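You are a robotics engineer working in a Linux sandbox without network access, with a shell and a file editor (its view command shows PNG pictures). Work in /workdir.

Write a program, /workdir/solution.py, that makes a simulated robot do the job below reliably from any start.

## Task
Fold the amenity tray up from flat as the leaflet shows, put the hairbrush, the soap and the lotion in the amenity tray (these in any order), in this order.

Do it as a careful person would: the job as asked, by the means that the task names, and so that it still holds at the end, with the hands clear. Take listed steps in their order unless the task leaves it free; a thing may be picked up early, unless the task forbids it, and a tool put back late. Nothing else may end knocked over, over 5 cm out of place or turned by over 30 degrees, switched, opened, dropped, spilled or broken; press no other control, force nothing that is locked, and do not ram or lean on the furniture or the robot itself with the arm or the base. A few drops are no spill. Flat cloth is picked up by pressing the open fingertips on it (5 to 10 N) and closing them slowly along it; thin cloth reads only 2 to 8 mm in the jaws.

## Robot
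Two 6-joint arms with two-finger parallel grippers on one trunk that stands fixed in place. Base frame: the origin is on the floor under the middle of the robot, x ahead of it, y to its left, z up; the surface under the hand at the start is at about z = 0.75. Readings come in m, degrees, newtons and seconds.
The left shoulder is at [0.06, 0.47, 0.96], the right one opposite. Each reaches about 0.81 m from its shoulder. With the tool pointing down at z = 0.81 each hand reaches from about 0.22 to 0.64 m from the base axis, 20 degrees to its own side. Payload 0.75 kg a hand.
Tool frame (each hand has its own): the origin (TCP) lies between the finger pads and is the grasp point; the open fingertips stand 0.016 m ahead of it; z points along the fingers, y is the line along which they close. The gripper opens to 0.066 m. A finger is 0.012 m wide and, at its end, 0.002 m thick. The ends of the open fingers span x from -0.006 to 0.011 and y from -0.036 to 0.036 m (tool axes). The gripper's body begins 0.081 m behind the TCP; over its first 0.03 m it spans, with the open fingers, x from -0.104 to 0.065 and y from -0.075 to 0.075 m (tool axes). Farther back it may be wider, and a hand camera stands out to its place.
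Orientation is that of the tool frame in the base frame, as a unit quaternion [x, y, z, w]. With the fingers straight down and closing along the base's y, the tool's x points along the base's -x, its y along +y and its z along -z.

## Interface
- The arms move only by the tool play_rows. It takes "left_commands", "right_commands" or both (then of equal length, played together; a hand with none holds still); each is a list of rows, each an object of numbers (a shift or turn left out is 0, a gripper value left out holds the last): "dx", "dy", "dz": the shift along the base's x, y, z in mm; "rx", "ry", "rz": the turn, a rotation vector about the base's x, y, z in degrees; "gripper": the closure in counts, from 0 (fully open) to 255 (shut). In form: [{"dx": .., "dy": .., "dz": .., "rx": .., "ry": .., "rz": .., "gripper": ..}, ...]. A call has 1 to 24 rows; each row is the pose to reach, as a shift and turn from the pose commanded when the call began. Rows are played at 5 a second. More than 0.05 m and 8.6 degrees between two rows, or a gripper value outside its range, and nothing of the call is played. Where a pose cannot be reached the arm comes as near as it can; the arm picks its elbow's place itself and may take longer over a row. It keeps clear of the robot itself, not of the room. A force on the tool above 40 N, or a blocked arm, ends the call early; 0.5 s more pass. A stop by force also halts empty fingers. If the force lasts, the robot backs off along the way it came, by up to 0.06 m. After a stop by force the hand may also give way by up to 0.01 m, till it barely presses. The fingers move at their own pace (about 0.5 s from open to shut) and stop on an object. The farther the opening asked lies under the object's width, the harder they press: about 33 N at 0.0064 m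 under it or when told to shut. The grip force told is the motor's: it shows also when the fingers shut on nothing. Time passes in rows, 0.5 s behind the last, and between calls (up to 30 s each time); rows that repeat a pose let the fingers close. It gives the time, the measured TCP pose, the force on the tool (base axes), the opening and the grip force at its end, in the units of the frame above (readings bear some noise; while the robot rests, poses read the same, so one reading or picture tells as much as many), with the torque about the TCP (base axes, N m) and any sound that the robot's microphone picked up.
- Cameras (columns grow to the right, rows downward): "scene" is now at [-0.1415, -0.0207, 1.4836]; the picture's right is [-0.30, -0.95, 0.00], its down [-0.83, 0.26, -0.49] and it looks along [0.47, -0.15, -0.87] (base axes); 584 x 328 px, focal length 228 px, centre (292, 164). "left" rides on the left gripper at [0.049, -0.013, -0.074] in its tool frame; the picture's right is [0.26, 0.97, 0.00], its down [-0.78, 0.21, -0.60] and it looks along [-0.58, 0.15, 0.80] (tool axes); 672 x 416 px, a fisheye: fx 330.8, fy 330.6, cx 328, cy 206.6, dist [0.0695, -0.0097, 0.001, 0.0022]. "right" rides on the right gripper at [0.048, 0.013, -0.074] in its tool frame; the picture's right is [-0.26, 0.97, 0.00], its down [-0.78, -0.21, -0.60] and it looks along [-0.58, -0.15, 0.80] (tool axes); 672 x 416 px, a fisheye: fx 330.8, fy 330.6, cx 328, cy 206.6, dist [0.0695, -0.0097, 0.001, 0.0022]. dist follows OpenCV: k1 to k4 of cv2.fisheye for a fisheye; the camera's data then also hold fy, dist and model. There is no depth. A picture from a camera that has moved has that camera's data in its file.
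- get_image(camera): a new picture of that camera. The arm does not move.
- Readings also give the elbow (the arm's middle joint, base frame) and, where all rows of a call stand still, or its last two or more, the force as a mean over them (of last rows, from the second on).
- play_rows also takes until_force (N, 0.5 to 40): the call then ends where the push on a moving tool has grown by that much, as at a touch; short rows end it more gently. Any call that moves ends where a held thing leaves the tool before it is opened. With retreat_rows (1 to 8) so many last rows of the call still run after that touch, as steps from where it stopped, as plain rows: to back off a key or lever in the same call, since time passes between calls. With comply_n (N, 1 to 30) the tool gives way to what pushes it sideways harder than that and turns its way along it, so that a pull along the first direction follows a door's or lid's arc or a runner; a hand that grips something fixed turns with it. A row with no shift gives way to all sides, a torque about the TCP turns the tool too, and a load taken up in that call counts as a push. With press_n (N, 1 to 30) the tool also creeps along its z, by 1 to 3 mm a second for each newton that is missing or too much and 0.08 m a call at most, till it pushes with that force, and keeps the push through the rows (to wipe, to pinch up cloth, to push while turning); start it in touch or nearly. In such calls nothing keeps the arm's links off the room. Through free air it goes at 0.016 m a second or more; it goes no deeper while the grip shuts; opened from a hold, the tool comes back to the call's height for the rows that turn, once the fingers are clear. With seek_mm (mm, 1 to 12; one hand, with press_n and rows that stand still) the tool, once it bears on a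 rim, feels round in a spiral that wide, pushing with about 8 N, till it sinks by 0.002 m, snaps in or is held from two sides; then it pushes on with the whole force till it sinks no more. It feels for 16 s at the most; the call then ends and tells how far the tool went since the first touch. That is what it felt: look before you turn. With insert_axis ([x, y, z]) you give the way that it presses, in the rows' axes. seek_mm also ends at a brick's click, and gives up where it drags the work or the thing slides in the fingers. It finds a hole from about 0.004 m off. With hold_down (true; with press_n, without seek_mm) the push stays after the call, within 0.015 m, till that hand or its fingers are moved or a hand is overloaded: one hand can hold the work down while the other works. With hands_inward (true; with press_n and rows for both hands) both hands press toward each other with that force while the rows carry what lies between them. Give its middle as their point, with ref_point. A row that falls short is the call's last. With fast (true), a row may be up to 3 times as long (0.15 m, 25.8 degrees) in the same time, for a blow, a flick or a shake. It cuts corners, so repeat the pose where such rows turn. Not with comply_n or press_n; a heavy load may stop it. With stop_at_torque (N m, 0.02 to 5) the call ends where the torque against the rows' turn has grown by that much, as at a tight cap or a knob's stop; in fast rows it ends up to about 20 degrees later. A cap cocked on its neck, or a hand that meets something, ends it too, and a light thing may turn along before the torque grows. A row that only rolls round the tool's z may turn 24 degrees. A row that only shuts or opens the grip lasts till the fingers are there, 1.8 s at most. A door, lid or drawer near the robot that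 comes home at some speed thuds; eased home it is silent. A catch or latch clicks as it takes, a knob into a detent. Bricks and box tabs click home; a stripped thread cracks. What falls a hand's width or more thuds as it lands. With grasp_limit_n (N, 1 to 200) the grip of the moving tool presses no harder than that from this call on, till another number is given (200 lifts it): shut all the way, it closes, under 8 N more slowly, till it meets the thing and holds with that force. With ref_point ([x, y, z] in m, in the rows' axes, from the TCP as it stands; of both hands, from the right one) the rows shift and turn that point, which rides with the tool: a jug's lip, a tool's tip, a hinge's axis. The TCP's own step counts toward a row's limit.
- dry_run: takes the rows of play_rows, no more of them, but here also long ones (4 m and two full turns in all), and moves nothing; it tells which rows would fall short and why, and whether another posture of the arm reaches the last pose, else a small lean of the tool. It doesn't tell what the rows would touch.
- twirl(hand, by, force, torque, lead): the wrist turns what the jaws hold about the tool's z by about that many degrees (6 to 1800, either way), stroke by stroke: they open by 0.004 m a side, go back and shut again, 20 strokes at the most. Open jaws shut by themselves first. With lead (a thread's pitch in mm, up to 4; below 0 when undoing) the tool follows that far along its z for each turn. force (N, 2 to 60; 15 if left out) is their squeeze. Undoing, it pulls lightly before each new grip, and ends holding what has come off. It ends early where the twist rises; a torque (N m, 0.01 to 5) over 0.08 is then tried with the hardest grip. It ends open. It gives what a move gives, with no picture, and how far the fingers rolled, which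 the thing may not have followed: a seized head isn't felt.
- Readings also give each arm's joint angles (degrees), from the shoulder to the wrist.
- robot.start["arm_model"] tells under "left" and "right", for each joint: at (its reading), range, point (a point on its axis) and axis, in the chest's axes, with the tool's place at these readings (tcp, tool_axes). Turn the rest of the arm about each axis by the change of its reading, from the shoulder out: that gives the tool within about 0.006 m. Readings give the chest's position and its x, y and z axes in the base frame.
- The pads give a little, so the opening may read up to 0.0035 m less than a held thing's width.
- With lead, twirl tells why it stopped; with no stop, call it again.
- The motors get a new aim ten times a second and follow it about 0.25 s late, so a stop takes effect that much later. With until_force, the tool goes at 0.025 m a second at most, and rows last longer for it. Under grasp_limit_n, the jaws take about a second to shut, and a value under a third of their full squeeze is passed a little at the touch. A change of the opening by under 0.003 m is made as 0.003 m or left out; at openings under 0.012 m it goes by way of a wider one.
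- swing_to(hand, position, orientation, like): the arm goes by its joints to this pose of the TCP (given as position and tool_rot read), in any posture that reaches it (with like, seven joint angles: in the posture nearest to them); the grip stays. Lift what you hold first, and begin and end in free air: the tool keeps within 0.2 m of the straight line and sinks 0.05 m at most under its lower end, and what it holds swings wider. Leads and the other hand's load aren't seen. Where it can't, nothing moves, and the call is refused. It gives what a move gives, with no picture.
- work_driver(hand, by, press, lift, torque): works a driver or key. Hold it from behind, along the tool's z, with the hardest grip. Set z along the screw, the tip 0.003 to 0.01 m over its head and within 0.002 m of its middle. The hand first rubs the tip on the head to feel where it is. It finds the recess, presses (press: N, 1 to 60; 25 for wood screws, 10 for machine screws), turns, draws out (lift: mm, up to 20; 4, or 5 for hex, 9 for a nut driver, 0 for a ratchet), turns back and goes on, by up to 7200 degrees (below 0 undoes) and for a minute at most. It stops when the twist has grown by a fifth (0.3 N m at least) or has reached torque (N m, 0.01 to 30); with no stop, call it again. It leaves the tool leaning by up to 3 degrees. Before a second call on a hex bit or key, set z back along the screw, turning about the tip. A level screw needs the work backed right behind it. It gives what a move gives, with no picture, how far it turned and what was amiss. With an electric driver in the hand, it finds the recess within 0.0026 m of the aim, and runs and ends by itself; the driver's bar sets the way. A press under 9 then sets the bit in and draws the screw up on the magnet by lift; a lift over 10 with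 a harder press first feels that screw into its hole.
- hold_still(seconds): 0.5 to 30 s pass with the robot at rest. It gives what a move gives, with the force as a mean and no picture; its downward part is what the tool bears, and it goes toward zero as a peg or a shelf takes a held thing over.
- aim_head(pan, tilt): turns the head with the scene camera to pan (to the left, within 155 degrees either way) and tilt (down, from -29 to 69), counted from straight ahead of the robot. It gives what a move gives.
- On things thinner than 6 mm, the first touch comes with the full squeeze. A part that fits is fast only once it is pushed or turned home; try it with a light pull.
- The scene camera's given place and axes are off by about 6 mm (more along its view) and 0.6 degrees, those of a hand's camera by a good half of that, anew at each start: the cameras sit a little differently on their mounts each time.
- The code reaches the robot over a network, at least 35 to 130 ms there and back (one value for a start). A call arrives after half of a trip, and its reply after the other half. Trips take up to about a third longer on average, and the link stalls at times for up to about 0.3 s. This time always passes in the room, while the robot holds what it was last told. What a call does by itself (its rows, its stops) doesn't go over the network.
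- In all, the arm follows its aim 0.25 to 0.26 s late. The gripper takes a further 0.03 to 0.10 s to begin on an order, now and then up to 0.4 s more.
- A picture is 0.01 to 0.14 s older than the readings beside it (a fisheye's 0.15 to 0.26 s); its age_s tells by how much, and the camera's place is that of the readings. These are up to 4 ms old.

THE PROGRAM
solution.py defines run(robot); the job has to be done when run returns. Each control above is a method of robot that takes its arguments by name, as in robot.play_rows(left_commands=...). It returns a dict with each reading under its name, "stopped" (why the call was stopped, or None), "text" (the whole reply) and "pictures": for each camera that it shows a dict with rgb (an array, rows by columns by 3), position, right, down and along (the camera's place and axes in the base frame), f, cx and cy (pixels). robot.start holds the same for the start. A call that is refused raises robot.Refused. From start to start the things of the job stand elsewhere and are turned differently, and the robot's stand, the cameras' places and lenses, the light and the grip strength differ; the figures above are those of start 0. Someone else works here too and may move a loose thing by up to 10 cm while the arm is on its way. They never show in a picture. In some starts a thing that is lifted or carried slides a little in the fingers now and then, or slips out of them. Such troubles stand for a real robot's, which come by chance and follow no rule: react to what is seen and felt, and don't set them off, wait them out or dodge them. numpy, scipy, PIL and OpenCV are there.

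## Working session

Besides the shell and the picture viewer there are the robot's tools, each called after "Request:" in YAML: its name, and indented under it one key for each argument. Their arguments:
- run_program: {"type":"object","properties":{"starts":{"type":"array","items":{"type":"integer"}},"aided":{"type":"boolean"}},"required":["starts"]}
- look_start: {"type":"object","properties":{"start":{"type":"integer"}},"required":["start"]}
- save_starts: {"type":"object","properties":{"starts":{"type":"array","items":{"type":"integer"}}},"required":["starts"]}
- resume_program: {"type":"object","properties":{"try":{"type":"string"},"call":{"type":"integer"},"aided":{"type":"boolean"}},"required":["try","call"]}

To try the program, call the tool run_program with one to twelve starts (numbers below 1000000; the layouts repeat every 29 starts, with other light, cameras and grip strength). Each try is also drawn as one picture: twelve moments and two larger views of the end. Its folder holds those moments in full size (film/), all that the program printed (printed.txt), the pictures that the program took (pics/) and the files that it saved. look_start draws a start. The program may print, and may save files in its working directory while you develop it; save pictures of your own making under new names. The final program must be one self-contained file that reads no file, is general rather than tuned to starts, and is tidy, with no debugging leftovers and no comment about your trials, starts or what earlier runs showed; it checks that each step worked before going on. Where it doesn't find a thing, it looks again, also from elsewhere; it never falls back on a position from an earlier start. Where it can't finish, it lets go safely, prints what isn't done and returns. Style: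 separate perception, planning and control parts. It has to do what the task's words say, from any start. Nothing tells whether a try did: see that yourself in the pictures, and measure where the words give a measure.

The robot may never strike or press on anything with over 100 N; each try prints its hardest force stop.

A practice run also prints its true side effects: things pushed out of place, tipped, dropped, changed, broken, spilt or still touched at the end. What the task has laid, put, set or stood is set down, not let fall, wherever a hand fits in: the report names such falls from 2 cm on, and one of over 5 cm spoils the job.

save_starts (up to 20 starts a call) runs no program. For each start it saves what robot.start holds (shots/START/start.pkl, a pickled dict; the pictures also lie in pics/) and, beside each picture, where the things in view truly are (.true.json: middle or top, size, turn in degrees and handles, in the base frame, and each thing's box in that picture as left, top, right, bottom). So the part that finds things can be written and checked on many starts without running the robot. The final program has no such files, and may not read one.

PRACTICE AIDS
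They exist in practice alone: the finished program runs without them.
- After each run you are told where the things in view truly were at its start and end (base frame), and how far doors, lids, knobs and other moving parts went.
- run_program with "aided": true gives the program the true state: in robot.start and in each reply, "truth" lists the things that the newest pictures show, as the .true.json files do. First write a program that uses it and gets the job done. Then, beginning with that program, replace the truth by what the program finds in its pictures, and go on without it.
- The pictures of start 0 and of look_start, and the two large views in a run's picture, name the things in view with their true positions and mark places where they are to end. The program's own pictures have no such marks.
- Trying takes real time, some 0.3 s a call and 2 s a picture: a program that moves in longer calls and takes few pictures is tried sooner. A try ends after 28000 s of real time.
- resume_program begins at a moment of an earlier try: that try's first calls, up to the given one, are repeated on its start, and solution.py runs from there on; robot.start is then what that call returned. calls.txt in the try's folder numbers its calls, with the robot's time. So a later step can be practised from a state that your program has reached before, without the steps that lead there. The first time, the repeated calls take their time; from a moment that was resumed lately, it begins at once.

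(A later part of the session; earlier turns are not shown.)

```bash
cd /workdir; sed -n 330,600p dev/p4_planning.py
```

```text
def raising_pass():
    """The outer finger slides under the end's flap, stands it up and breaks the crease at its top."""
    def finger(x, z, lean, push=(0, 0)):
        return astride(x, z, lean, 50, push=push, outer=True)

    approach = [finger(215, 75, 55), finger(215, 10, 55)]
    slide = [finger(212, 2.5, 55), finger(190, 2.5, 55)]
    lift = [finger(OUTER_HINGE + r * cosd(a), 1.5 + r * sind(a), lean, (-sind(a), cosd(a)))
            for a, r, lean in ((12, 88, 55), (28, 78, 52), (45, 71, 48), (65, 68, 42), (88, 68, 36))]
    bend = [finger(OUTER_HINGE - 19.3 * sind(a), 49.5 + 19.3 * cosd(a), 32, (-4.7 * cosd(a), -4.7 * sind(a)))
            for a in (15, 35, 55, 75, 95)]
    leave = [finger(86, 64, 32), finger(105, 72, 35), finger(135, 66, 40), finger(160, 55, 40),
             finger(200, 70, 40), finger(200, 110, 40)]
    return approach, slide, lift, bend, leave


def rolling_pass():
    """The fingers stand astride the end wall; the inner one rolls the flap over and pinches it home.

    The hand leans more and more while it pinches, which draws the flap up and its tabs off the floor.
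    """
    approach = [astride(150, 115, 30, 46), astride(150, 84, 30, 46)]
    roll = [astride(122, 78, 30, 46), astride(84, 72, 30, 48, 0, (-1.3, 0)), astride(57, 57, 28, 49, 0, (-1.3, -1.3)),
            astride(55, 38, 20, 48, 0, (0, -2)), astride(60, 23, 10, 41, 1, (0, -2)), astride(68, 13, 1, 32, 1.5, (0, -0.7))]
    pinch = [astride(100, 12, lean, span, squeeze, outer=True)
             for lean, span, squeeze in ((-4, 27, 2), (-3, 25, 5), (1, 22, 8), (5, 18, 10), (8, 14, 14))]
    return approach, roll, pinch


def seating_grip(lean=0.0, opening=0.0, press=0.0):
    return Waypoint(tool_at(vec(94.5, 0, 12), leaning(X, lean), Y), opening, -press * Z)


def ridge_press(height=RIM_HEIGHT, press=0.0):
    return Waypoint(tool_at(vec(93, 0, height), -Z, -X), 56.0, -press * Z)


def end_routines():
    """Key waypoints of each unbroken stretch of work on an end."""
    jaw = FLAP_JAW
    return [[jaw.at(10, -2, 66, lift=HOVER), jaw.at(10, -2, 66), jaw.at(10, 31, 62)],
            *([ear_grip(side, -45, 66).raised(HOVER), *(ear_grip(side, a) for a in (-45, 0, 45, 95, 125, 150))] for side in SIDES),
            sum(raising_pass(), [])[::2], sum(rolling_pass(), []) + [seating_grip(-12), seating_grip().raised(HOVER)],
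            [ridge_press(), ridge_press().raised(50)]]


END_ROUTINES = end_routines()
WATCH = ear_grip(1, 0, FULL_OPENING).raised(HOVER)


def holding_poses(tray):
    """Where the shut fingers of the other hand can press the floor down meanwhile, the best first."""
    worker = np.vstack([hand_skin(w.pose, w.opening) for routine in END_ROUTINES for w in routine])
    worker, card = worker[worker[:, 0] < 60], tray.at(Pose()).skin(without=["floor"])
    found = []
    for x, y, lean, toward, roll in itertools.product((-16, -26, -36, -46, -58, -70), (0, -20, 20), range(15, 51, 5),
                                                      (180, 160, 140, 120, 200), range(0, 360, 45)):
        pose = tool_at(vec(x, y, CARD), leaning(heading(toward), lean), heading(toward + roll))
        if pose(BODY_SKIN)[:, 2].min() > 12:
            gap = min(hand_gap(pose, 0, card) - 1, 6)
            if gap > 0 and (gap := min(gap, hand_gap(pose, 0, worker) - 5)) > 0:
                found.append((lean + 2 * max(0, -40 - x) + abs(y) / 4 - 5 * gap, Waypoint(pose, 0.0, Z * min(-15, x * 0.3))))
    return [hold for _, hold in sorted(found, key=lambda pair: pair[0])]


def plan_hold(chain, frame, holds, surroundings, margin=4.0):
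    """The waypoint that holds the tray down and one above it to come from; None if there is none."""
    for hold in holds:
        if chain.spare_reach(frame @ hold.pose) > margin + 2:
            hold, = placed(frame, [hold])
            keys = [hold, Waypoint(hold.pose.shifted(-hold.pose.R[:, 2] * 40 + Z * 50), 0.0)]
            if reachable(chain, keys, margin) and clearance(keys, surroundings) > 6 + margin / 2:
                return keys
    return None


def workable(worker, holder, frame, holds, surroundings, margin):
    routines = [placed(frame, routine) for routine in END_ROUTINES]
    return (all(reachable(worker, routine, margin) for routine in routines)
            and plan_hold(holder, frame, holds, surroundings, margin) is not None
            and all(clearance(routine, surroundings) > 4 + margin / 2 for routine in routines))


def work_poses(worker, holder, scene, holds):
    """Poses of the tray at which its +x end can be closed, the best first."""
    room, surroundings = scene.room_gauge(), scene.surroundings()
    grid = box_corners(np.arange(345, 540, 10), np.arange(45, 345, 10), np.arange(50, 111, 7.5))
    frames = (Pose.level(x, y, TABLE, yaw) for x, y, yaw in
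              sorted(grid, key=lambda pose: np.linalg.norm((pose - (400, 130, 85)) * (1, 0.7, 1.5))))
    frames = [frame for frame in frames if scene.bench.carries(frame, 60, 7) and room(frame) > 10]
    for margin in (18, 11, 6):
        for frame in frames:
            if room(frame) > margin and workable(worker, holder, frame, holds, surroundings, margin):
                yield frame


# ---- Carrying the tray by a long wall ----------------------------------------------------

def carrying_grips():
    return [Waypoint(tool_at(vec(station, side * WALL_HINGE, 26), leaning(X, lean), flip * X), 34.0)
            for station, lean in ((0, 0), (40, 0), (-40, 0), (35, 22), (-35, -22))
            for side, flip in itertools.product(SIDES, SIDES)]


def plan_carry(chain, scene, goals):
    """A grip in the tray's frame and the tray's poses on a clear way to one of the goals."""
    start, room, surroundings = scene.tray.pose, scene.room_gauge(), scene.surroundings()
    needed = min(12.0, room(start) - 2)
    spots = box_corners(np.arange(380, 521, 35), np.arange(100, 381, 40), [TABLE])

    def way(goal, spot, swing):
        def slide(a, b, yaw):
            return [Pose.level(*p, yaw) for p in np.linspace(a, b, int(np.linalg.norm(b - a) / 20) + 2)[1:]]

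        turning = [Pose.level(*spot, start.yaw + a) for a in np.linspace(0, swing, int(abs(swing) / 5) + 2)[1:]]
        return [start, *slide(start.p, spot, start.yaw), *turning, *slide(spot, goal.p, goal.yaw)]

    def options():
        for goal in goals:
            swing = wrap(goal.yaw - start.yaw)
            swings = [swing, swing - 360 * np.sign(swing)] if abs(swing) > 110 else [swing]
            detours = sorted([goal.p, start.p, *spots], key=lambda p: np.linalg.norm(p - start.p) + np.linalg.norm(p - goal.p))
            for spot, swing in itertools.product(detours[:24], swings):
                poses = way(goal, spot, swing)
                if room(*poses[::2]) < needed:
                    continue
                for grip in carrying_grips():
                    keys = [Waypoint(pose @ grip.pose, grip.opening) for pose in [*poses[::4], goal]]
                    keys = [keys[0].raised(HOVER), *keys, keys[-1].raised(HOVER)]
                    if reachable(chain, keys) and clearance(keys, surroundings) > 10:
                        yield grip, poses

    return first(options(), "there is no clear way for the tray")



# ---- Packing -----------------------------------------------------------------------------

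SLOTS = {"hairbrush": vec(-8, 31), "soap": vec(38, -21), "lotion": vec(-40, -19)}
FLOOR_GRID = box_corners(np.arange(-70, 71, 10), np.arange(-40, 41, 5), [0])[:, :2]
CRUISE = 96.0


@dataclass
class Move:
    """How an item is taken, and how it is put down; the latter, and the item as it then lies, in the tray's frame."""
    item: Item
    take: Waypoint
    put: Waypoint
    stowed: Item


def grasps(chain, item, obstacles, margin):
    """Poses of the hand in the item's footing, each with a waypoint at which the arm can take the item like that."""
    frame, (_, width, _) = item.footing()
    obstacles = obstacles[obstacles[:, 2] > frame.p[2] + 5]
    found = []
    for lean, flip in itertools.product((0, 12, 24, 35), SIDES):
        grasp = tool_at(Z * (42 if item.upright else 8), leaning(X, lean), flip * X)
        takes = [Waypoint(frame @ Pose.level(0, 0, 0, yaw) @ grasp, min(FULL_OPENING, width + spare))
                 for spare in (24, 13) for yaw in range(0, 360, 30 if item.upright else 180)]
        for take in sorted(takes, key=lambda take: abs(chain.solve(take.pose)[5]) - 20 * take.opening):
            keys = [take.raised(height) for height in (CRUISE, 40, 0)]
            if reachable(chain, keys, 2 * margin) and clearance(keys, obstacles) > margin:
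                found.append((grasp, take))
                break
    return found


def moves_to(slot, item, takes, tray, others, margin):
    """The moves that put an item at a slot of the tray, clear of its walls and of the other items in it.

    Beside a wall the hand tilts away from it, so that the item comes down on an edge and settles when it is let go.
    """
    frame, (_, width, _) = item.footing()
    beside = np.vstack([np.zeros((0, 3)), *(other.skin() for other in others)])
    obstacles, taken, moves = np.vstack([tray.skin(), beside]), cKDTree(beside[:, :2]), []
    for yaw in range(0, 360, 30 if item.upright else 90):
        footing = Pose.level(*slot, CARD, yaw)
        stowed = item.at(footing @ frame.inverse() @ item.pose)
        outline = stowed.skin()[:, :2]
        if min((INSIDE - np.abs(outline)).min(), taken.query(outline)[0].min() - 2) < margin:
            continue
        for (grasp, take), tilt in itertools.product(takes, [0] if item.upright else (0, 9, -9, 18, -18)):
            put = Waypoint(footing @ Pose.about(-Y * np.sign(tilt) * width / 2, X * tilt) @ grasp, width + 6)
            gap = clearance([put, put.raised(25)], obstacles) - CARD / 2
            if gap > margin - 1:
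                moves.append((2 * min(gap, 8) - abs(tilt) / 4 - 20 * (1 + put.pose.R[2, 2]), Move(item, take, put, stowed)))
    return [move for _, move in sorted(moves, key=lambda pair: -pair[0])]


class PackingPlan:
    """The ways in which the items that are still outside can go into the tray, in the four mirror images of one layout."""

    def __init__(self, chain, scene, order, margin):
        self.chain, self.scene, self.margin = chain, scene, margin
        self.surroundings = scene.surroundings(list(scene.items))
        takes = {name: grasps(chain, scene.items[name], scene.everything(order[:count + 1]), margin)
                 for count, name in enumerate(order)}
        self.layouts = [self.layout(takes, mirror) for mirror in itertools.product(SIDES, SIDES)] if all(takes.values()) else []

    def layout(self, takes, mirror):
        """For each item in turn, the moves to the free slot that is nearest to its own."""
        frame, tray, stages = self.scene.tray.pose.inverse(), self.scene.tray.at(Pose()), []
        others = [item.at(frame @ item.pose) for name, item in self.scene.items.items() if name not in takes]
        for name, its_takes in takes.items():
            own = SLOTS[name] * mirror
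            slots = [own, *sorted(FLOOR_GRID, key=lambda slot: np.linalg.norm((slot - own) * (1, 2)))]
            options = (moves_to(slot, self.scene.items[name], its_takes, tray, others, self.margin) for slot in slots)
            stages.append(next(filter(None, options), []))
            others += [move.stowed for move in stages[-1][:1]]
        return stages

    def fits(self, frame, move, spare):
        if self.chain.spare_reach(frame @ move.put.pose) < spare:
            return False
        keys = placed(frame, [move.put.raised(CRUISE), move.put])
        return reachable(self.chain, keys, spare) and clearance(keys, self.surroundings) > 8 + spare / 2

    def first_move(self, frame, spare):
        """The first move of a layout that the arm can reach in full with the tray at some pose; None if there is none."""
        for stages in self.layouts:
            if all(any(self.fits(frame, move, spare) for move in moves) for moves in stages):
                return next(move for move in stages[0] if self.fits(frame, move, spare))
        return None

    def tray_poses(self):
        """Poses of the tray at which it can be packed, those near the arm's shoulder and near its present place first."""
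        start, bench, room = self.scene.tray.pose, self.scene.bench, self.scene.room_gauge()

        def distance(frame):
            return np.linalg.norm((frame.p - self.chain.shoulder.p)[:2])

        def cost(frame):
            return (2 * max(540, distance(frame)) + 2 * max(0, bench.overhang(frame) + 10)
                    + np.linalg.norm(frame.p - start.p) / 2 + abs(wrap(frame.yaw - start.yaw)) / 4)

        grid = box_corners(np.arange(340, 541, 12), np.arange(-60, 201, 12), start.yaw + np.arange(-90, 90, 12))
        frames = (Pose.level(x, y, TABLE, yaw) for x, y, yaw in grid)
        frames = sorted((frame for frame in frames if distance(frame) < 690 and bench.carries(frame, 75, 28)), key=cost)
        return (frame for frame in frames if room(frame) > self.margin + 4 and self.first_move(frame, 2 * self.margin + 4))


def plan_packing(packer, carrier, scene):
    """The next item's move or, where the tray has to be brought nearer first, the plan for that; the other is None."""
    outside = [name for name in SLOTS if name not in scene.packed()]
    for margin, count in itertools.product((6.0, 4.0, 2.5), range(len(outside))):
        plan = PackingPlan(packer, scene, outside[count:] + outside[:count], margin)
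        if move := plan.first_move(scene.tray.pose, margin):
            return move, None
        with contextlib.suppress(Setback):
            return None, plan_carry(carrier, scene, itertools.islice(plan.tray_poses(), 25) if plan.layouts else [])
    raise Setback("there is no way to get the " + " and the ".join(outside) + " into the tray")


def plan_transfer(chain, start, goal, load, obstacles, final_lift):
    """A way for a laden hand to above a goal that keeps as low as the things below allow, in case the load slips."""
    tree = cKDTree(obstacles)

    def clear(pose):
        return min(hand_gap(pose, goal.opening, obstacles), tree.query(pose(load))[0].min()) > 14 and chain.reaches(pose)

    def sinking(pose):
        return max(itertools.takewhile(lambda depth: clear(pose.shifted(-Z * depth)), np.arange(0, CRUISE - 15, 8)), default=0)

    end = goal.raised(CRUISE).pose
    begin = start.shifted(Z * (end.p[2] - start.p[2]))
    poses = [begin, *(waypoint.pose for waypoint in plan_flight(chain, begin, end, goal.opening, obstacles))]
    depths = ndimage.minimum_filter1d([*map(sinking, poses[:-1]), CRUISE - final_lift], 3)
    return [Waypoint(pose.shifted(-Z * depth), 0.0) for pose, depth in zip(poses, depths)]
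```

```bash
cd /workdir; cat dev/p2_tray.py; cat dev/aid.py; cat dev/e1.py dev/e4.py dev/build.py; cat tmp/vw.py tmp/puts.py tmp/pick.py; cat sum.sh
```

```text
# ======================================================================================
# Models of the tray and the toiletries
# ======================================================================================
# The tray's frame lies on the table under the middle of its floor, with x along its length.

CARD = 3.0
WALL_HINGE, WALL_EDGE = 59.0, 107.2
EAR_HINGE, EAR_EDGE = 95.0, 150.3
OUTER_HINGE, TOP_HINGE, INNER_HINGE, INNER_EDGE = 98.3, 146.3, 153.2, 199.8
WALL_WIDTH, FLAP_WIDTH = WALL_EDGE - WALL_HINGE, INNER_EDGE - TOP_HINGE
RIM_HEIGHT = 52.0
INSIDE = vec(90.0, 57.5)


@dataclass
class Panel:
    parent: object
    hinge: np.ndarray
    outward: np.ndarray
    outline: np.ndarray


def blank_panels():
    """The panels of the flat blank, each after the one that it hangs on."""
    def mirrored(half):
        return np.array(half + [(x, -y) for x, y in half[::-1]])

    def hinge(x, y):
        return vec(x, y, CARD / 2)

    wall = np.array([(-EAR_HINGE, WALL_HINGE), (-EAR_HINGE, WALL_EDGE),
                     (EAR_HINGE, WALL_EDGE), (EAR_HINGE, WALL_HINGE)])
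    ear = np.array([(EAR_HINGE, 63), (EAR_HINGE, 105.2), (125.1, 103.3),
                    (EAR_EDGE, 89.3), (EAR_EDGE, 67), (144, 63)])
    outer = mirrored([(OUTER_HINGE, 60.3), (142, 60.3), (TOP_HINGE, 56.7)])
    top = mirrored([(TOP_HINGE, 56.7), (INNER_HINGE, 56.3)])
    inner = mirrored([(INNER_HINGE, 56.3), (INNER_EDGE, 53.4)])
    panels = {"floor": Panel(None, None, None, mirrored([(-OUTER_HINGE, WALL_HINGE), (OUTER_HINGE, WALL_HINGE)]))}
    for side in SIDES:
        panels["wall", side] = Panel("floor", hinge(0, side * WALL_HINGE), side * Y, wall * (1, side))
        for end in SIDES:
            panels["ear", end, side] = Panel(("wall", side), hinge(end * EAR_HINGE, 0), end * X, ear * (end, side))
    for end in SIDES:
        panels["outer", end] = Panel("floor", hinge(end * OUTER_HINGE, 0), end * X, outer * (end, 1))
        panels["top", end] = Panel(("outer", end), hinge(end * TOP_HINGE, 0), end * X, top * (end, 1))
        panels["inner", end] = Panel(("top", end), hinge(end * INNER_HINGE, 0), end * X, inner * (end, 1))
    return panels


PANELS = blank_panels()
CREASES = list(PANELS)[1:]


def rim_samples():
    """Points along the flat blank's cut edges, the edges' outward normals and the faces' normals."""
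    samples = []
    for panel in PANELS.values():
        middle = panel.outline.mean(axis=0)
        for a, b in zip(panel.outline, np.roll(panel.outline, -1, axis=0)):
            length, along = np.linalg.norm(b - a), unit(b - a)
            normal = vec(-along[1], along[0])
            normal *= np.sign(normal @ (a - middle))
            for x, y in a + np.arange(4, length - 3.5, 3.0)[:, None] * along:
                if not (abs(x) > INNER_EDGE - 1 and 17 < abs(y) < 46):
                    samples += [(x, y, 0, *normal, 0, -1), (x, y, CARD, *normal, 0, 1)]
    table = np.array(samples)
    return table[:, :3], table[:, 3:6], table[:, 6:] * Z


RIM_PLACE, RIM_OUTWARD, RIM_FACE = rim_samples()
PRISMS = {name: np.array([(x, y, z) for z in (0, CARD) for x, y in panel.outline]) for name, panel in PANELS.items()}
BORDERS = {name: points_along(np.array([(x, y, CARD / 2) for x, y in panel.outline]), 5)
           for name, panel in PANELS.items()}


@dataclass
class Tray:
    """Where the tray lies and how far each crease is folded."""
    pose: Pose
    folds: dict = field(default_factory=lambda: dict.fromkeys(CREASES, 0.0))
    name = "amenity tray"
    colours = ("teal",)
    radius = 210.0

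    def panel_poses(self):
        poses = {"floor": self.pose}
        for name in CREASES:
            panel = PANELS[name]
            axis = vec(panel.outward[1], -panel.outward[0], 0)
            poses[name] = poses[panel.parent] @ Pose.about(panel.hinge, axis * self.folds[name])
        return poses

    def solids(self):
        return [pose(PRISMS[name]) for name, pose in self.panel_poses().items()]

    def skin(self, without=()):
        """Points along the panels' borders."""
        return np.vstack([pose(BORDERS[name]) for name, pose in self.panel_poses().items() if name not in without])

    def at(self, pose):
        return Tray(pose, self.folds)

    def with_folds(self, changes):
        return Tray(self.pose, {**self.folds, **changes})

    def varied(self, step, folds):
        return Tray(self.pose.nudged(step), {name: angle + folds.get(name, 0) for name, angle in self.folds.items()})

    def reversed(self):
        """The same tray with its frame turned half round."""
        return Tray(self.pose @ Pose.level(0, 0, 0, 180),
                    {(kind, *(-sign for sign in signs)): angle for (kind, *signs), angle in self.folds.items()})


def end_folds(end, outer, top, inner):
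    return {("outer", end): outer, ("top", end): top, ("inner", end): inner}


@dataclass
class Item:
    """One of the toiletries. Its frame lies at its middle, with x along its length and z up as it stands."""
    name: str
    colours: tuple
    size: np.ndarray
    round: bool
    pieces: list
    pose: Pose = field(default_factory=Pose)

    @staticmethod
    def carton(name, colour, *size):
        return Item(name, (colour,), vec(*size), False, [box_corners(*np.outer(size, (-0.5, 0.5)))])

    @staticmethod
    def bottle(name, colours, *profile):
        circle = np.column_stack([cosd(np.arange(0, 360, 20)), sind(np.arange(0, 360, 20))])
        size = vec(profile[0][0], profile[0][0], profile[-1][1])
        rings = [np.column_stack([circle * width / 2, np.full(len(circle), z - size[2] / 2)]) for width, z in profile]
        return Item(name, colours, size, True, [np.vstack(pair) for pair in zip(rings, rings[1:])])

    @property
    def radius(self):
        return np.linalg.norm(self.size) / 2

    @property
    def upright(self):
        return self.round and self.pose.R[2, 2] > 0.8

    def footing(self):
        """A level frame under the item, with x along its length, and the item's extent in that frame."""
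        axes = self.pose.R * self.size
        along = axes[:, np.hypot(*axes[:2]).argmax()]
        corners = np.vstack(self.solids())
        frame = Pose.level(*self.pose.p[:2], corners[:, 2].min(), bearing(*along[:2]))
        return frame, np.ptp(frame.inverse()(corners), axis=0)

    def stances(self, place):
        """The item as it stands and as it lies when it has fallen over, at about the table's height."""
        fallen = Y if self.round else X
        items = [self.at(Pose(R, vec(*place[:2], 0))) for R in (np.eye(3), turn(fallen * 90))]
        return [item.at(item.pose.shifted(Z * (TABLE + 5 - item.footing()[0].p[2]))) for item in items]

    def solids(self):
        return [self.pose(piece) for piece in self.pieces]

    def skin(self):
        if self.round:
            return np.vstack([np.linspace(*np.split(solid, 2), 8).reshape(-1, 3) for solid in self.solids()])
        return self.pose(box_skin(-self.size / 2, self.size / 2, 7))

    def at(self, pose):
        return replace(self, pose=pose)

    def varied(self, step, folds):
        return self.at(self.pose.nudged(step))


ITEMS = [Item.carton("hairbrush", "white", 130, 28, 20), Item.carton("soap", "pink", 60, 45, 22),
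         Item.bottle("lotion", ("amber", "dark"), (32, 0), (32, 49), (21.5, 58), (21.5, 75))]


def on_table(thing, x=430.0, y=0.0, lift=0.0):
    """The thing as it would stand at some place on the table."""
    depth = 0 if isinstance(thing, Tray) else thing.size[2] / 2 + lift
    return thing.at(Pose(p=(x, y, TABLE + depth)))

# ---------------- dev helpers ----------------
import re, pickle, base64, zlib, traceback, time
np.set_printoptions(precision=1, suppress=True, linewidth=200)
GAUGE=[Pose()];LOG=[];VIEWS=[];TRUTH={}
def say(*a): LOG.append(' '.join(f'{x:.1f}' if isinstance(x,float) else str(x) for x in a))
TN={('wall',1):'back wall',('wall',-1):'front wall'}
for _e,_n in((1,'right'),(-1,'left')):
    TN.update({('ear',_e,1):_n+' back ear',('ear',_e,-1):_n+' front ear',('outer',_e):_n+' outer wall',('top',_e):_n+' wall top',('inner',_e):_n+' inner wall'})
def true_tray(T,like=None):
    if 'amenity tray' not in T: return None
    t=T['amenity tray'];tray=Tray(Pose.level(t['centre'][0]*1000,t['centre'][1]*1000,750,t['yaw']))
    tray=tray.with_folds({k:T['amenity tray '+n]['now'] if 'amenity tray '+n in T else np.nan for k,n in TN.items()})
    A=[0j];B=[complex(*t['centre'][:2])*1000];P=Tray(Pose(),{k:np.nan_to_num(v) for k,v in tray.folds.items()}).panel_poses()
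    for k,n in TN.items():
        par=PANELS[k].parent;ok=True
        while par!='floor': ok&=np.isfinite(tray.folds[par]);par=PANELS[par].parent
        if 'amenity tray '+n in T and ok:
            A.append(complex(*P[k](PANELS[k].hinge+(Y*83.7*k[2] if k[0]=='ear' else 0))[:2]));B.append(complex(*T['amenity tray '+n]['pivot'][:2])*1000)
    A=np.array(A);B=np.array(B);a=np.angle(((B-B.mean())*np.conj(A-A.mean())).sum()+3000*np.exp(1j*np.radians(t['yaw'])));c=B.mean()-A.mean()*np.exp(1j*a)
    tray.pose=Pose.level(c.real,c.imag,750,np.degrees(a))
    if like is not None and abs(wrap(like.yaw-tray.pose.yaw))>90:
        tray=Tray(tray.pose@Pose.level(0,0,0,180),{k:tray.folds[(k[0],*[-v for v in k[1:]])] for k in CREASES})
    if like is not None: tray.pose=GAUGE[0]@tray.pose
    tray.tilt=t.get('tilt');tray.z=t['centre'][2]*1000
    return tray
def show(t):
    if t is None: return 'none'
    f=lambda *k:'%.0f'%t.folds[k]
    return f"[{t.pose.p[0]:.1f} {t.pose.p[1]:.1f} {t.pose.yaw:.1f}{' tilt %s'%t.tilt if getattr(t,'tilt',0) else ''}] W {f('wall',1)},{f('wall',-1)} "+' '.join(f"{'+' if e>0 else '-'}(e {f('ear',e,1)},{f('ear',e,-1)} o {f('outer',e)},{f('top',e)},{f('inner',e)})" for e in SIDES)
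class Spy:
    def __init__(s,robot,n=0): s.r=robot;s.start=robot.start;s.Refused=robot.Refused;s.n=n;s.note(robot.start)
    def note(s,r):
        if r.get('truth') is not None: TRUTH.clear();TRUTH.update({t['name']:t for t in r['truth']})
    def __getattr__(s,k):
        if k.startswith('__'): raise AttributeError(k)
        def f(**kw):
            r=getattr(s.r,k)(**kw);s.n+=1;s.note(r)
            extra=[l for l in r['text'].split('\n') if not l.startswith(('clock','left_','right_','chest','head','left joints','right joints','taken','every row','stops so far'))]
            if extra or r.get('stopped'): say(f'  #{s.n}',' | '.join(extra)[:200],'>>',(r.get('stopped') or '')[:80])
            return r
        return f
def snap(rig,cam,tag=''):
    if cam=='scene': p=rig.robot.get_image(camera='scene')['pictures']['scene'];v=View(p,reported_camera(p))
    else: v=rig.look(getattr(rig,cam))
    cv2.imwrite(f'v{rig.robot.n:04d}_{tag}.png',v.rgb[...,::-1]);return v
def status(rig,tray,tag,arm=None):
    t=true_tray(TRUTH,tray.pose);s=''
    if arm:
        inv=(t or tray).pose.inverse();s=f' tip {inv(arm.pose((3.2,0,0)))} err {inv.R@(arm.pose.p-arm.aim.pose.p)} F {inv.R@arm.force} w {arm.opening:.1f}'
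    say(f'#{rig.robot.n}',tag,show(t)+s);return t
def plain(o):
    if isinstance(o,dict): return {k:plain(v) for k,v in o.items()}
    if isinstance(o,(list,tuple)): return type(o)(plain(v) for v in o)
    if type(o).__name__ in globals() and hasattr(o,'__dict__'): return {'__c':type(o).__name__,**{k:plain(v) for k,v in vars(o).items() if k not in('robot','smooth','teal','rig','overview')}}
    return o
def fancy(o):
    if isinstance(o,dict):
        d={k:fancy(v) for k,v in o.items()}
        if '__c' in d:
            x=object.__new__(globals()[d.pop('__c')]);x.__dict__.update(d)
            if isinstance(x,Rig): x.arms=[x.left,x.right]
            if isinstance(x,Rig): x.__dict__.setdefault('heard_click',False)
            if isinstance(x,Arm): x.__dict__.setdefault('adrift',False);x.__dict__.setdefault('accepted',(x.commanded,x.aim))
            return x
        return d
    if isinstance(o,(list,tuple)): return type(o)(fancy(v) for v in o)
    return o
def checkpoint(rig,**kw):
    rig.reply={k:v for k,v in rig.reply.items() if k!='pictures'}
    pickle.dump(plain(dict(rig=rig,n=rig.robot.n,G=GAUGE[0],**kw)),open(f'cp{rig.robot.n}.pkl','wb'))
def restore(robot):
    d=fancy(pickle.loads(zlib.decompress(base64.b64decode(STATE))));robot.n=d['n'];d['rig'].robot=robot;d['lk'].rig=d['rig'];GAUGE[0]=d.get('G',GAUGE[0]);return d
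def run(robot):
    t0=time.time();spy=Spy(robot);SPY[:]=[spy]
    try: experiment(spy)
    except Exception: say(traceback.format_exc()[-1100:])
    say('calls',spy.n,'real',time.time()-t0)
    open('log.txt','w').write('\n'.join(LOG)+'\n')
    if VIEWS: pickle.dump(VIEWS,open('views.pkl','wb'))
SPY=[]
def gauge(tray):
    GAUGE[0]=Pose();t=true_tray(TRUTH,tray.pose)
    if t: GAUGE[0]=tray.pose@t.pose.inverse();say('gauge',t.pose.step_to(tray.pose)[[0,1,5]])
def diff(tray):
    t=true_tray(TRUTH,tray.pose)
    return 'no truth' if t is None else f'err {(t.pose.inverse()@tray.pose).p[:2]} {wrap(tray.pose.yaw-t.pose.yaw):.1f} T {short(show(t))}'
def folds(t): return short(show(t).split(']')[1])
def short(s): return re.sub(r' ?[+-]\(e (-?[01]|nan),(-?[01]|nan) o (-?[01]|nan),(-?[01]|nan),(-?[01]|nan)\)','',s)
def wrapm(cls,name,after=None,before=None):
    f=getattr(cls,name) if not isinstance(cls,dict) else cls[name]
    def g(*a,**k):
        if before: before(*a,**k)
        try: r=f(*a,**k)
        except Setback as e: say(f'#{SPY[0].n} !!',name,e);raise
        if after: after(r,*a,**k)
        return r
    if isinstance(cls,dict): cls[name]=g
    else: setattr(cls,name,g)
def keep(v,rig,arm=None):
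    v.n=SPY[0].n;VIEWS.append(dict(n=v.n,jpg=None,cam=arm.name if arm else 'scene',view={k:plain(x) for k,x in vars(v).items() if k not in('smooth','teal','rgb','hidden')},hidden=zlib.compress(v.hidden.tobytes()),png=cv2.imencode('.png',v.rgb[...,::-1])[1].tobytes(),truth=dict(TRUTH),G=plain(GAUGE[0]),tool=plain(arm.pose) if arm else None,opening=arm.opening if arm else None))
wrapm(Rig,'look',keep);wrapm(Rig,'look_with_head',keep)
FITS=[]
def _m(r,views,guess,play,ranges=None,**k):
    FITS.append(r[1]);VIEWS.append(dict(fit=[getattr(v,"n",0) for v in views],guess=plain(guess),play=play,ranges=ranges,result=plain(r[0]),wrong=r[1]))
wrapm(globals(),'measure',_m)
def fits(): s=' '.join('%.3f'%w for w in FITS[-3:]);FITS.clear();return s
wrapm(Lookout,'sight_tray',lambda r,lk,*a,**k:say(f'#{SPY[0].n} sight',fits(),diff(lk.scene.tray),'|',folds(lk.scene.tray)))
def true_item(name):
    t=TRUTH.get(name);return t and (GAUGE[0]@Pose.level(*(np.array(t['centre'])*1000),t['yaw']),t.get('tilt',0))
def idiff(it,tray=None):
    t=true_item(it.name)
    if not t: return 'no truth'
    loc=f' in tray {tray.pose.inverse()(t[0].p)} {(t[0].yaw-tray.pose.yaw+90)%180-90:.0f}' if tray and holds(tray,it) else f' at {t[0].p}'
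    return f'err {it.pose.p-t[0].p} {0 if it.round else (it.footing()[0].yaw-t[0].yaw+90)%180-90:.1f}'+loc+(f' tilt {t[1]}' if t[1] else '')
wrapm(Lookout,'sight_item',lambda r,lk,g:say(f'#{SPY[0].n} item',g.name,fits(),idiff(lk.scene.items[g.name],lk.scene.tray)))
wrapm(Lookout,'confirm_item',lambda r,lk,arm,old:say(f'#{SPY[0].n} confirm',r.name,fits(),idiff(r)))
def inhand(s,name):
    t=true_item(name);return f'w {s.arm.opening:.1f} G {s.rig.reply["right_grasp_force"]:.0f} F {s.arm.force} e {s.arm.pose.p-s.arm.aim.pose.p}'+(f' rel {s.arm.pose.inverse()(t[0].p)} tilt {t[1]}' if t else '')
def _pp(r,packer,carrier,scene):
    m,c=r
    if m: say('plan',m.item.name,'slot',m.stowed.pose.p[:2],'take z',m.take.pose.R[:,2]*10,'put z',m.put.pose.R[:,2]*10,'spare %.0f'%packer.spare_reach(scene.tray.pose@m.put.pose))
    else: say('plan carry to',c[1][-1].p[:2],c[1][-1].yaw)
wrapm(globals(),'plan_packing',_pp)
def packtrace():
    wrapm(Packer,'pick_up',lambda r,s,it,t:say(f'#{SPY[0].n} picked',inhand(s,it.name)))
    wrapm(Packer,'transfer',lambda r,s,it,*a:(NAME.__setitem__(0,it.name),say(f'#{SPY[0].n} carried',inhand(s,it.name))))
    wrapm(Packer,'set_down',lambda r,s,p:say(f'#{SPY[0].n} put',NAME[0],inhand(s,NAME[0]).split(' rel')[0]))
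    for n in 'advance take_stock'.split(): wrapm(Packer,n)
NAME=['']
wrapm(Lookout,'confirm_tray',lambda r,*a,**k:VERBOSE[0] and say(f'#{SPY[0].n} confirm',fits(),diff(a[0].scene.tray).split(' T ')[0]))
def _c(r,lk):
    gauge(lk.scene.tray);say('head err',lk.rig.head_error,'front',lk.scene.bench.front)
    for a in lk.rig.arms: say(a.name,a.chain.zero-a.nominal.zero,a.nominal_mount.step_to(a.mount))
wrapm(Lookout,'calibrate',_c)
wrapm(globals(),'place_camera',lambda r,*a:r is None and say('no fit',SPY[0].n,fits()))
def armstate(rig,arm,tray):
    inv=tray.pose.inverse();i=lambda v:'%.0f,%.0f,%.0f'%tuple(v)
    return f'tip {i(inv(arm.pose((3.2,0,0))))} e {i(inv.R@(arm.pose.p-arm.aim.pose.p))} F {i(inv.R@arm.force)} w {arm.opening:.1f}/{arm.aim.opening:.0f} G {rig.reply[arm.name+"_grasp_force"]:.0f}'
VERBOSE=[0];PART=[lambda t:'W %.0f,%.0f'%(t.folds['wall',1],t.folds['wall',-1])]
def detail(s):
    t=true_tray(TRUTH,s.tray.pose);say(f'  #{SPY[0].n}',armstate(s.rig,s.worker,s.tray),*([PART[0](t),'slid %.0f,%.0f'%tuple((s.tray.pose.inverse()@t.pose).p[:2]),t.tilt or ''] if t else []))
_follow=Folder.follow
def follow(s,ws,**k):
    if not VERBOSE[0] or len(ws)<=VERBOSE[0]: _follow(s,ws,**k);return VERBOSE[0] and s.worker.aim.push.any() and detail(s)
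    for i in range(0,len(ws),VERBOSE[0]): _follow(s,ws[i:i+VERBOSE[0]],**k);detail(s)
Folder.follow=follow
wrapm(Folder,'stroke',lambda r,s,jaw,angle,*a,**k:say(f'#{SPY[0].n} stroke at',jaw.frame.p[:2],jaw.lean,'from',float(angle),'to',float(r)))
CP=[None]
def autocp(rig,**kw):
    wrapm(Lookout,'sight_tray',lambda r,*a,**k:checkpoint(rig,**kw))
def trace(job):
    PART[0]=lambda t:folds(t).split(' -(')[0]
    packtrace();wrapm(Handler,'carry',lambda r,s,*a:say(f'#{SPY[0].n} carried tray'))
    for n in 'drag hold_down fold_ear raise_flap roll_flap seat_flap press_ridge'.split():
        wrapm(Folder,n,lambda r,s,*a,n=n,**k:(say(n,[x for x in a if isinstance(x,(int,str))]),detail(s),LOG.append(LOG.pop(-2)+LOG.pop())))
    for n in 'raise_walls close_end'.split(): wrapm(Folder,n)
    wrapm(Rig,'back_off',lambda r,s,a:say('backed off',a.name))
    wrapm(Folder,'hold_down',lambda r,s,h:say('  holder',(s.tray.pose.inverse()@s.holder.aim.pose).p,'lean %.0f'%np.degrees(np.arccos(-s.holder.aim.pose.R[2,2])),'F',s.holder.force))
    autocp(job.rig,lk=job.lookout)
def resumed(robot):
    d=restore(robot);job=Job.__new__(Job);job.rig,job.lookout=d['rig'],d['lk'];job.folder=Folder(job.rig,job.lookout);job.packer=Packer(job.rig,job.lookout);return job
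def experiment(robot):
    job=Job(robot);trace(job);lk=job.lookout;rig=job.rig
    try:
        job.measure();checkpoint(rig,lk=lk);job.raise_walls();say('WALLS');job.close_end();say('END1');job.close_end();say('FOLDED');job.pack();say('PACKED')
    except Setback as e: say('NOT DONE',e)
    finally:
        job.finish();rig.look_with_head();say('FINAL',show(true_tray(TRUTH)))
def experiment(robot):
    job=resumed(robot);trace(job);lk=job.lookout;rig=job.rig
    if 'lotion' not in lk.scene.items:
        lk.scene.items={k:next(i for i in ITEMS if i.name==k).at(v.pose) for k,v in lk.scene.items.items()};lk.find_lotion()
    try: job.pack();say('PACKED')
    finally: job.finish();rig.look_with_head();say([(i.name,idiff(i,lk.scene.tray)) for i in lk.scene.items.values()])
import sys,glob,base64,zlib
src=''.join(open(f).read() for f in sorted(glob.glob('/workdir/dev/p[0-9]*.py')))
if len(sys.argv)>1:
    src+=open('/workdir/dev/aid.py').read()+''.join(open(f'/workdir/dev/{e}.py').read() for e in sys.argv[1].split(','))
    if len(sys.argv)>2: src+='\nSTATE=%r\n'%base64.b64encode(zlib.compress(open(sys.argv[2],'rb').read()))
src=src.rstrip()+'\n'
compile(src,'solution.py','exec');open('/workdir/solution.py','w').write(src)
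exec(open('/workdir/tmp/env.py').read())
def load_views(d):
    V=pickle.load(open(d+'/views.pkl','rb'));out={};F=[]
    for v in V:
        if 'fit' in v: F.append(v);continue
        rgb=cv2.imdecode(np.frombuffer(v['png'],np.uint8),1)[...,::-1];q=fancy(v['view'])
        w=View(dict(rgb=rgb,f=q['focal'][0],fy=q['focal'][1],cx=q['centre'][0],cy=q['centre'][1],model='fisheye' if q['fisheye'] is not None else '',dist=q['fisheye']),q['camera'])
        w.hidden=np.frombuffer(zlib.decompress(v['hidden']),np.uint8).reshape(rgb.shape[:2]).copy();w.truth=v['truth'];w.n=v['n'];w.cam=v['cam'];w.G=fancy(v['G']);w.tool=fancy(v['tool']);w.opening=v['opening'];out[v['n']]=w
    return out,[fancy(f) for f in F]
def label(im,s): im=np.ascontiguousarray(im);cv2.putText(im,s,(5,22),0,0.7,(255,255,0),2);return im
if __name__=='__main__':
    V,F=load_views(sys.argv[1]);lo,hi=int(sys.argv[2]),int(sys.argv[3]);ims=[]
    for n,v in V.items():
        if lo<=n<=hi:
            fs=[f for f in F if n in f['fit']];im=v.rgb.copy()
            if fs: im=outline(v,[min(fs,key=lambda f:f['wrong'])['result']],im)
            ims.append(label(im,f"{n} "+' '.join('%.2f'%f['wrong'] for f in fs)))
            print(n,v.cam,v.camera.p,show(true_tray(v.truth))[:90],[(f['result'].pose.p[:2],round(f['result'].pose.yaw)) for f in fs])
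    montage(ims,int(sys.argv[4]) if len(sys.argv)>4 else 3,float(sys.argv[5]) if len(sys.argv)>5 else 0.6)
import re,glob,sys
for f in sorted(glob.glob(f'/workdir/runs/{sys.argv[1]}_start*/log.txt')):
    L=open(f).read().split('FOLDED')[-1].split('\n');o=''
    for i,l in enumerate(L):
        m=re.search(r' put (\w+) ',l)
        if m and m[1]!='w':
            p=[x for x in L[:i] if x.startswith('plan '+m[1])][-1];t=([x for x in L[i:] if f'item {m[1]}' in x]+[''])[0]
            if 'in tray' in t:
                a=list(map(float,re.search(r'slot \[(.*?)\]',p)[1].split()));b=list(map(float,re.search(r'in tray \[(.*?)\]',t)[1].split()));z=list(map(float,re.search(r'put z \[(.*?)\]',p)[1].split()))
                o+=f" | {m[1][0]} {a[0]:.0f},{a[1]:.0f} z{z[0]:.0f},{z[1]:.0f} d {b[0]-a[0]:.1f},{b[1]-a[1]:.1f} y{t.split(']')[-1]}"
    r=[list(map(float,re.search(r'rel \[(.*?)\]',l)[1].split()))[2] for l in L if ' rel [' in l]
    print(f.split('start')[1][:-8],o,'| slide %.1f'%max([abs(a-b) for a,b in zip(r[::2],r[1::2])],default=0))
__name__='x';exec(open('/workdir/tmp/vw.py').read())
# pick.py cols scale RUN:start:n,n,n ...
ims=[]
for a in sys.argv[3:]:
    r,s,ns=a.split(':');V,F=load_views(f'/workdir/runs/{r}_start{s}')
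    for n in map(int,ns.split(',')):
        n=min(V,key=lambda k:abs(k-n));v=V[n];fs=[f for f in F if n in f['fit']];im=v.rgb.copy()
        if fs: im=outline(v,[min(fs,key=lambda f:f['wrong'])['result']],im)
        ims.append(label(im,f"{s}/{n} "+' '.join('%.2f'%f['wrong'] for f in fs[:5])))
montage(ims,int(sys.argv[1]),float(sys.argv[2]))
#!/bin/bash
# sum.sh RUNNO [width]: short summary of each start's log
for d in runs/$1_start*; do echo "== $d $(grep -c '!!' $d/log.txt) setbacks; $(grep -E '^(WALLS|END1|FOLDED|PACKED)' $d/log.txt | tr '\n' ' ') $(tail -1 $d/log.txt)"; grep -E '!!|NOT DONE|Error|force' $d/log.txt | awk '{k=$1} k!=p||/NOT|Error/{print} {p=k}' | cut -c1-${2:-130} | head -${3:-7}; done
```

```bash
cd /workdir; cp -r dev dev_bak_ctx7; sed -i "s/m=re.search(r' put (\\\\w+) ',l)/m=re.search(r'^#\\\\d+ put (\\\\w+) ',l)/" tmp/puts.py; grep -n "re.search(r'^#" tmp/puts.py; python3 tmp/puts.py 082; cat tmp/env.py tmp/sh.py tmp/pp.py
```

```text
5:        m=re.search(r'^#\d+ put (\w+) ',l)
30  | slide 0.0
31  | h -8,31 z0,3 d 1.5,-2.9 y -2 | s -50,-20 z-3,0 d 0.7,-6.7 y -89 | l 0,-20 z0,0 d 1.7,1.0 y 29 | slide 0.5
33  | h -8,31 z0,3 d -1.7,-2.7 y -3 | s -50,-20 z-3,-2 d 1.6,1.3 y 90 | l 0,-20 z0,0 d 1.1,-0.3 y 44 | slide 0.7
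34  | h -8,31 z0,3 d 0.4,-4.4 y -0 | s 40,-30 z0,3 d 1.8,33.4 y 4 | l -40,-19 z0,0 d -1.1,-3.0 y -84 | slide 0.9
35  | slide 3.8
36  | h -8,31 z2,3 d 1.8,-1.5 y -1 | s -38,-21 z0,0 d 1.1,3.3 y 89 | l 10,-20 z-0,-2 d -0.5,0.9 y -23 | slide 0.5
37  | h -8,31 z0,3 d -1.9,-5.7 y 0 | s 40,-25 z3,-0 d -4.0,-2.7 y 89 | l -40,-19 z0,0 d 10.5,1.0 y 46 | slide 1.2
38  | h -8,31 z2,3 d -0.6,-1.1 y 0 | s 38,-21 z2,-2 d -2.9,0.4 y -90 | slide 5.9
39  | h -8,31 z0,3 d -3.7,-1.8 y 0 | s 38,-21 z0,0 d -1.7,-0.5 y 89 | l -40,-19 z0,0 d -4.5,0.8 y -36 | slide 0.8
40  | l 40,-19 z0,0 d 0.4,-0.5 y 35 | h 8,31 z4,3 d 2.2,-2.8 y -1 | s -20,-20 z2,2 d -2.9,5.8 y 90 | slide 2.1
47  | h -8,31 z0,3 d -1.7,-6.0 y 0 | s 40,-30 z0,3 d 3.4,16.5 y 2 | l -40,-19 z0,0 d -1.7,0.9 y 37 | slide 0.4
50  | h 8,31 z4,3 d -0.8,-5.5 y 1 | s -40,-30 z0,3 d 6.0,10.4 y -2 | l 20,-20 z4,-0 d 2.2,-2.1 y -86 | slide 0.3
import sys,glob,pickle,json,time
exec(''.join(open(f).read() for f in sorted(glob.glob('/workdir/dev/p[0-9]*.py')))+open('/workdir/dev/aid.py').read())
def load_cp(f): return fancy(pickle.load(open(f,'rb')))
def start(s): return pickle.load(open(f'/workdir/shots/{s}/start.pkl','rb'))
def truth(s):
    T={}
    for f in glob.glob(f'/workdir/shots/{s}/pics/*.true.json'):
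        d=json.load(open(f));d=d if isinstance(d,list) else d.get('things',d)
        for t in d: T[t['name']]=t
    return T
def montage(ims,cols,scale=1):
    h=max(i.shape[0] for i in ims);w=max(i.shape[1] for i in ims);ims=[cv2.copyMakeBorder(np.ascontiguousarray(i),0,h-i.shape[0],0,w-i.shape[1],0) for i in ims]
    while len(ims)%cols: ims.append(ims[0]*0)
    cv2.imwrite('/workdir/tmp/m.png',cv2.resize(np.vstack([np.hstack(ims[i:i+cols]) for i in range(0,len(ims),cols)])[...,::-1],None,fx=scale,fy=scale,interpolation=cv2.INTER_AREA if scale<1 else cv2.INTER_CUBIC))
def outline(v,things,im=None,col=(255,0,0)):
    im=v.rgb.copy() if im is None else im
    for t in things:
        m=v.paint(np.zeros_like(v.hidden),t.solids());im[(m-cv2.erode(m,np.ones((3,3),np.uint8)))>0]=col
    return im
SPY.append(type('S',(),{'n':0}))
__name__='x';exec(open('/workdir/tmp/vw.py').read())
ims=[]
for a in sys.argv[3:]:
    r,s,ns=a.split(':');V,F=load_views(f'/workdir/runs/{r}_start{s}')
    tc=np.array([v.table_colour() for v in V.values() if v.cam=='right']);print(s,'table g pct',np.percentile(tc[:,1],[0,10,50,90,100]).round(),'r/g',np.percentile(tc[:,0]/tc[:,1]*100,[0,10,50,90,100]).round(),'b/g',np.percentile(tc[:,2]/tc[:,1]*100,[0,10,50,90,100]).round())
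    for n in map(int,ns.split(',')):
        v=V[n];sh=shades_of(v.smooth,v.table_colour());print('  ',n,v.table_colour())
        col=dict(white=(255,255,255),teal=(0,200,200),dark=(0,0,120),pink=(255,0,255),amber=(255,160,0),bare=(60,60,0))
        ims+=[v.rgb,np.clip(sum(sh[k][...,None]*np.array(c) for k,c in col.items()),0,255).astype(np.uint8)]
montage(ims,int(sys.argv[1]),float(sys.argv[2]))
__name__='x';exec(open('/workdir/tmp/pl.py').read())
REAL=pickle.load(open('/workdir/tmp/scenes.pkl','rb'));FOLDED={k:90. for k in CREASES}
for s in map(int,sys.argv[1:]):
    L,R,sc=scene_of(s);sc=fancy(REAL[s]) if s in REAL else sc;t0=time.time();LOG.clear()
    try:
        sc.tray=sc.tray.with_folds({('wall',k):89 for k in SIDES}).with_folds({**end_folds(-1,90,90,90),('ear',-1,1):90,('ear',-1,-1):90})
        sc.tray=Tray(next(work_poses(L.chain,R.chain,sc,holding_poses(sc.tray))),FOLDED);txt=f'{s} x0 {sc.bench.front:.0f} {f(sc.tray.pose)} brush {f(sc.items["hairbrush"].pose)}'
        for k in range(6):
            if len(sc.packed())==3: break
            m,c=plan_packing(R.chain,L.chain,sc)
            if c: sc.shift_tray(c[1][-1]);txt+=f' > {f(sc.tray.pose)}';continue
            put,=placed(sc.tray.pose,[m.put]);w=plan_transfer(R.chain,m.take.pose,put,m.take.pose.inverse()(m.item.skin()),sc.everything([m.item.name]),62)
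            lean=lambda p:np.degrees(np.arccos(-p.R[2,2]))
            txt+=f' |{m.item.name[0]} {m.stowed.pose.p[0]:.0f},{m.stowed.pose.p[1]:.0f} l{lean(m.take.pose):.0f}/{lean(put.pose):.0f} g{clearance([put],np.vstack([sc.tray.skin(),*[sc.items[n].skin() for n in sc.packed()]]))-1.5:.0f} h{max(x.pose.p[2] for x in w)-put.pose.p[2]:.0f} t{max(lean(x.pose) for x in w):.0f}'+('' if all(R.chain.reaches(x.pose) for x in w) else ' UNREACH')
            sc.items[m.item.name]=m.stowed.at(sc.tray.pose@m.stowed.pose)
    except Setback as e: txt+=' FAIL '+str(e)
    print(txt,'%.0fs'%(time.time()-t0),flush=True)
```

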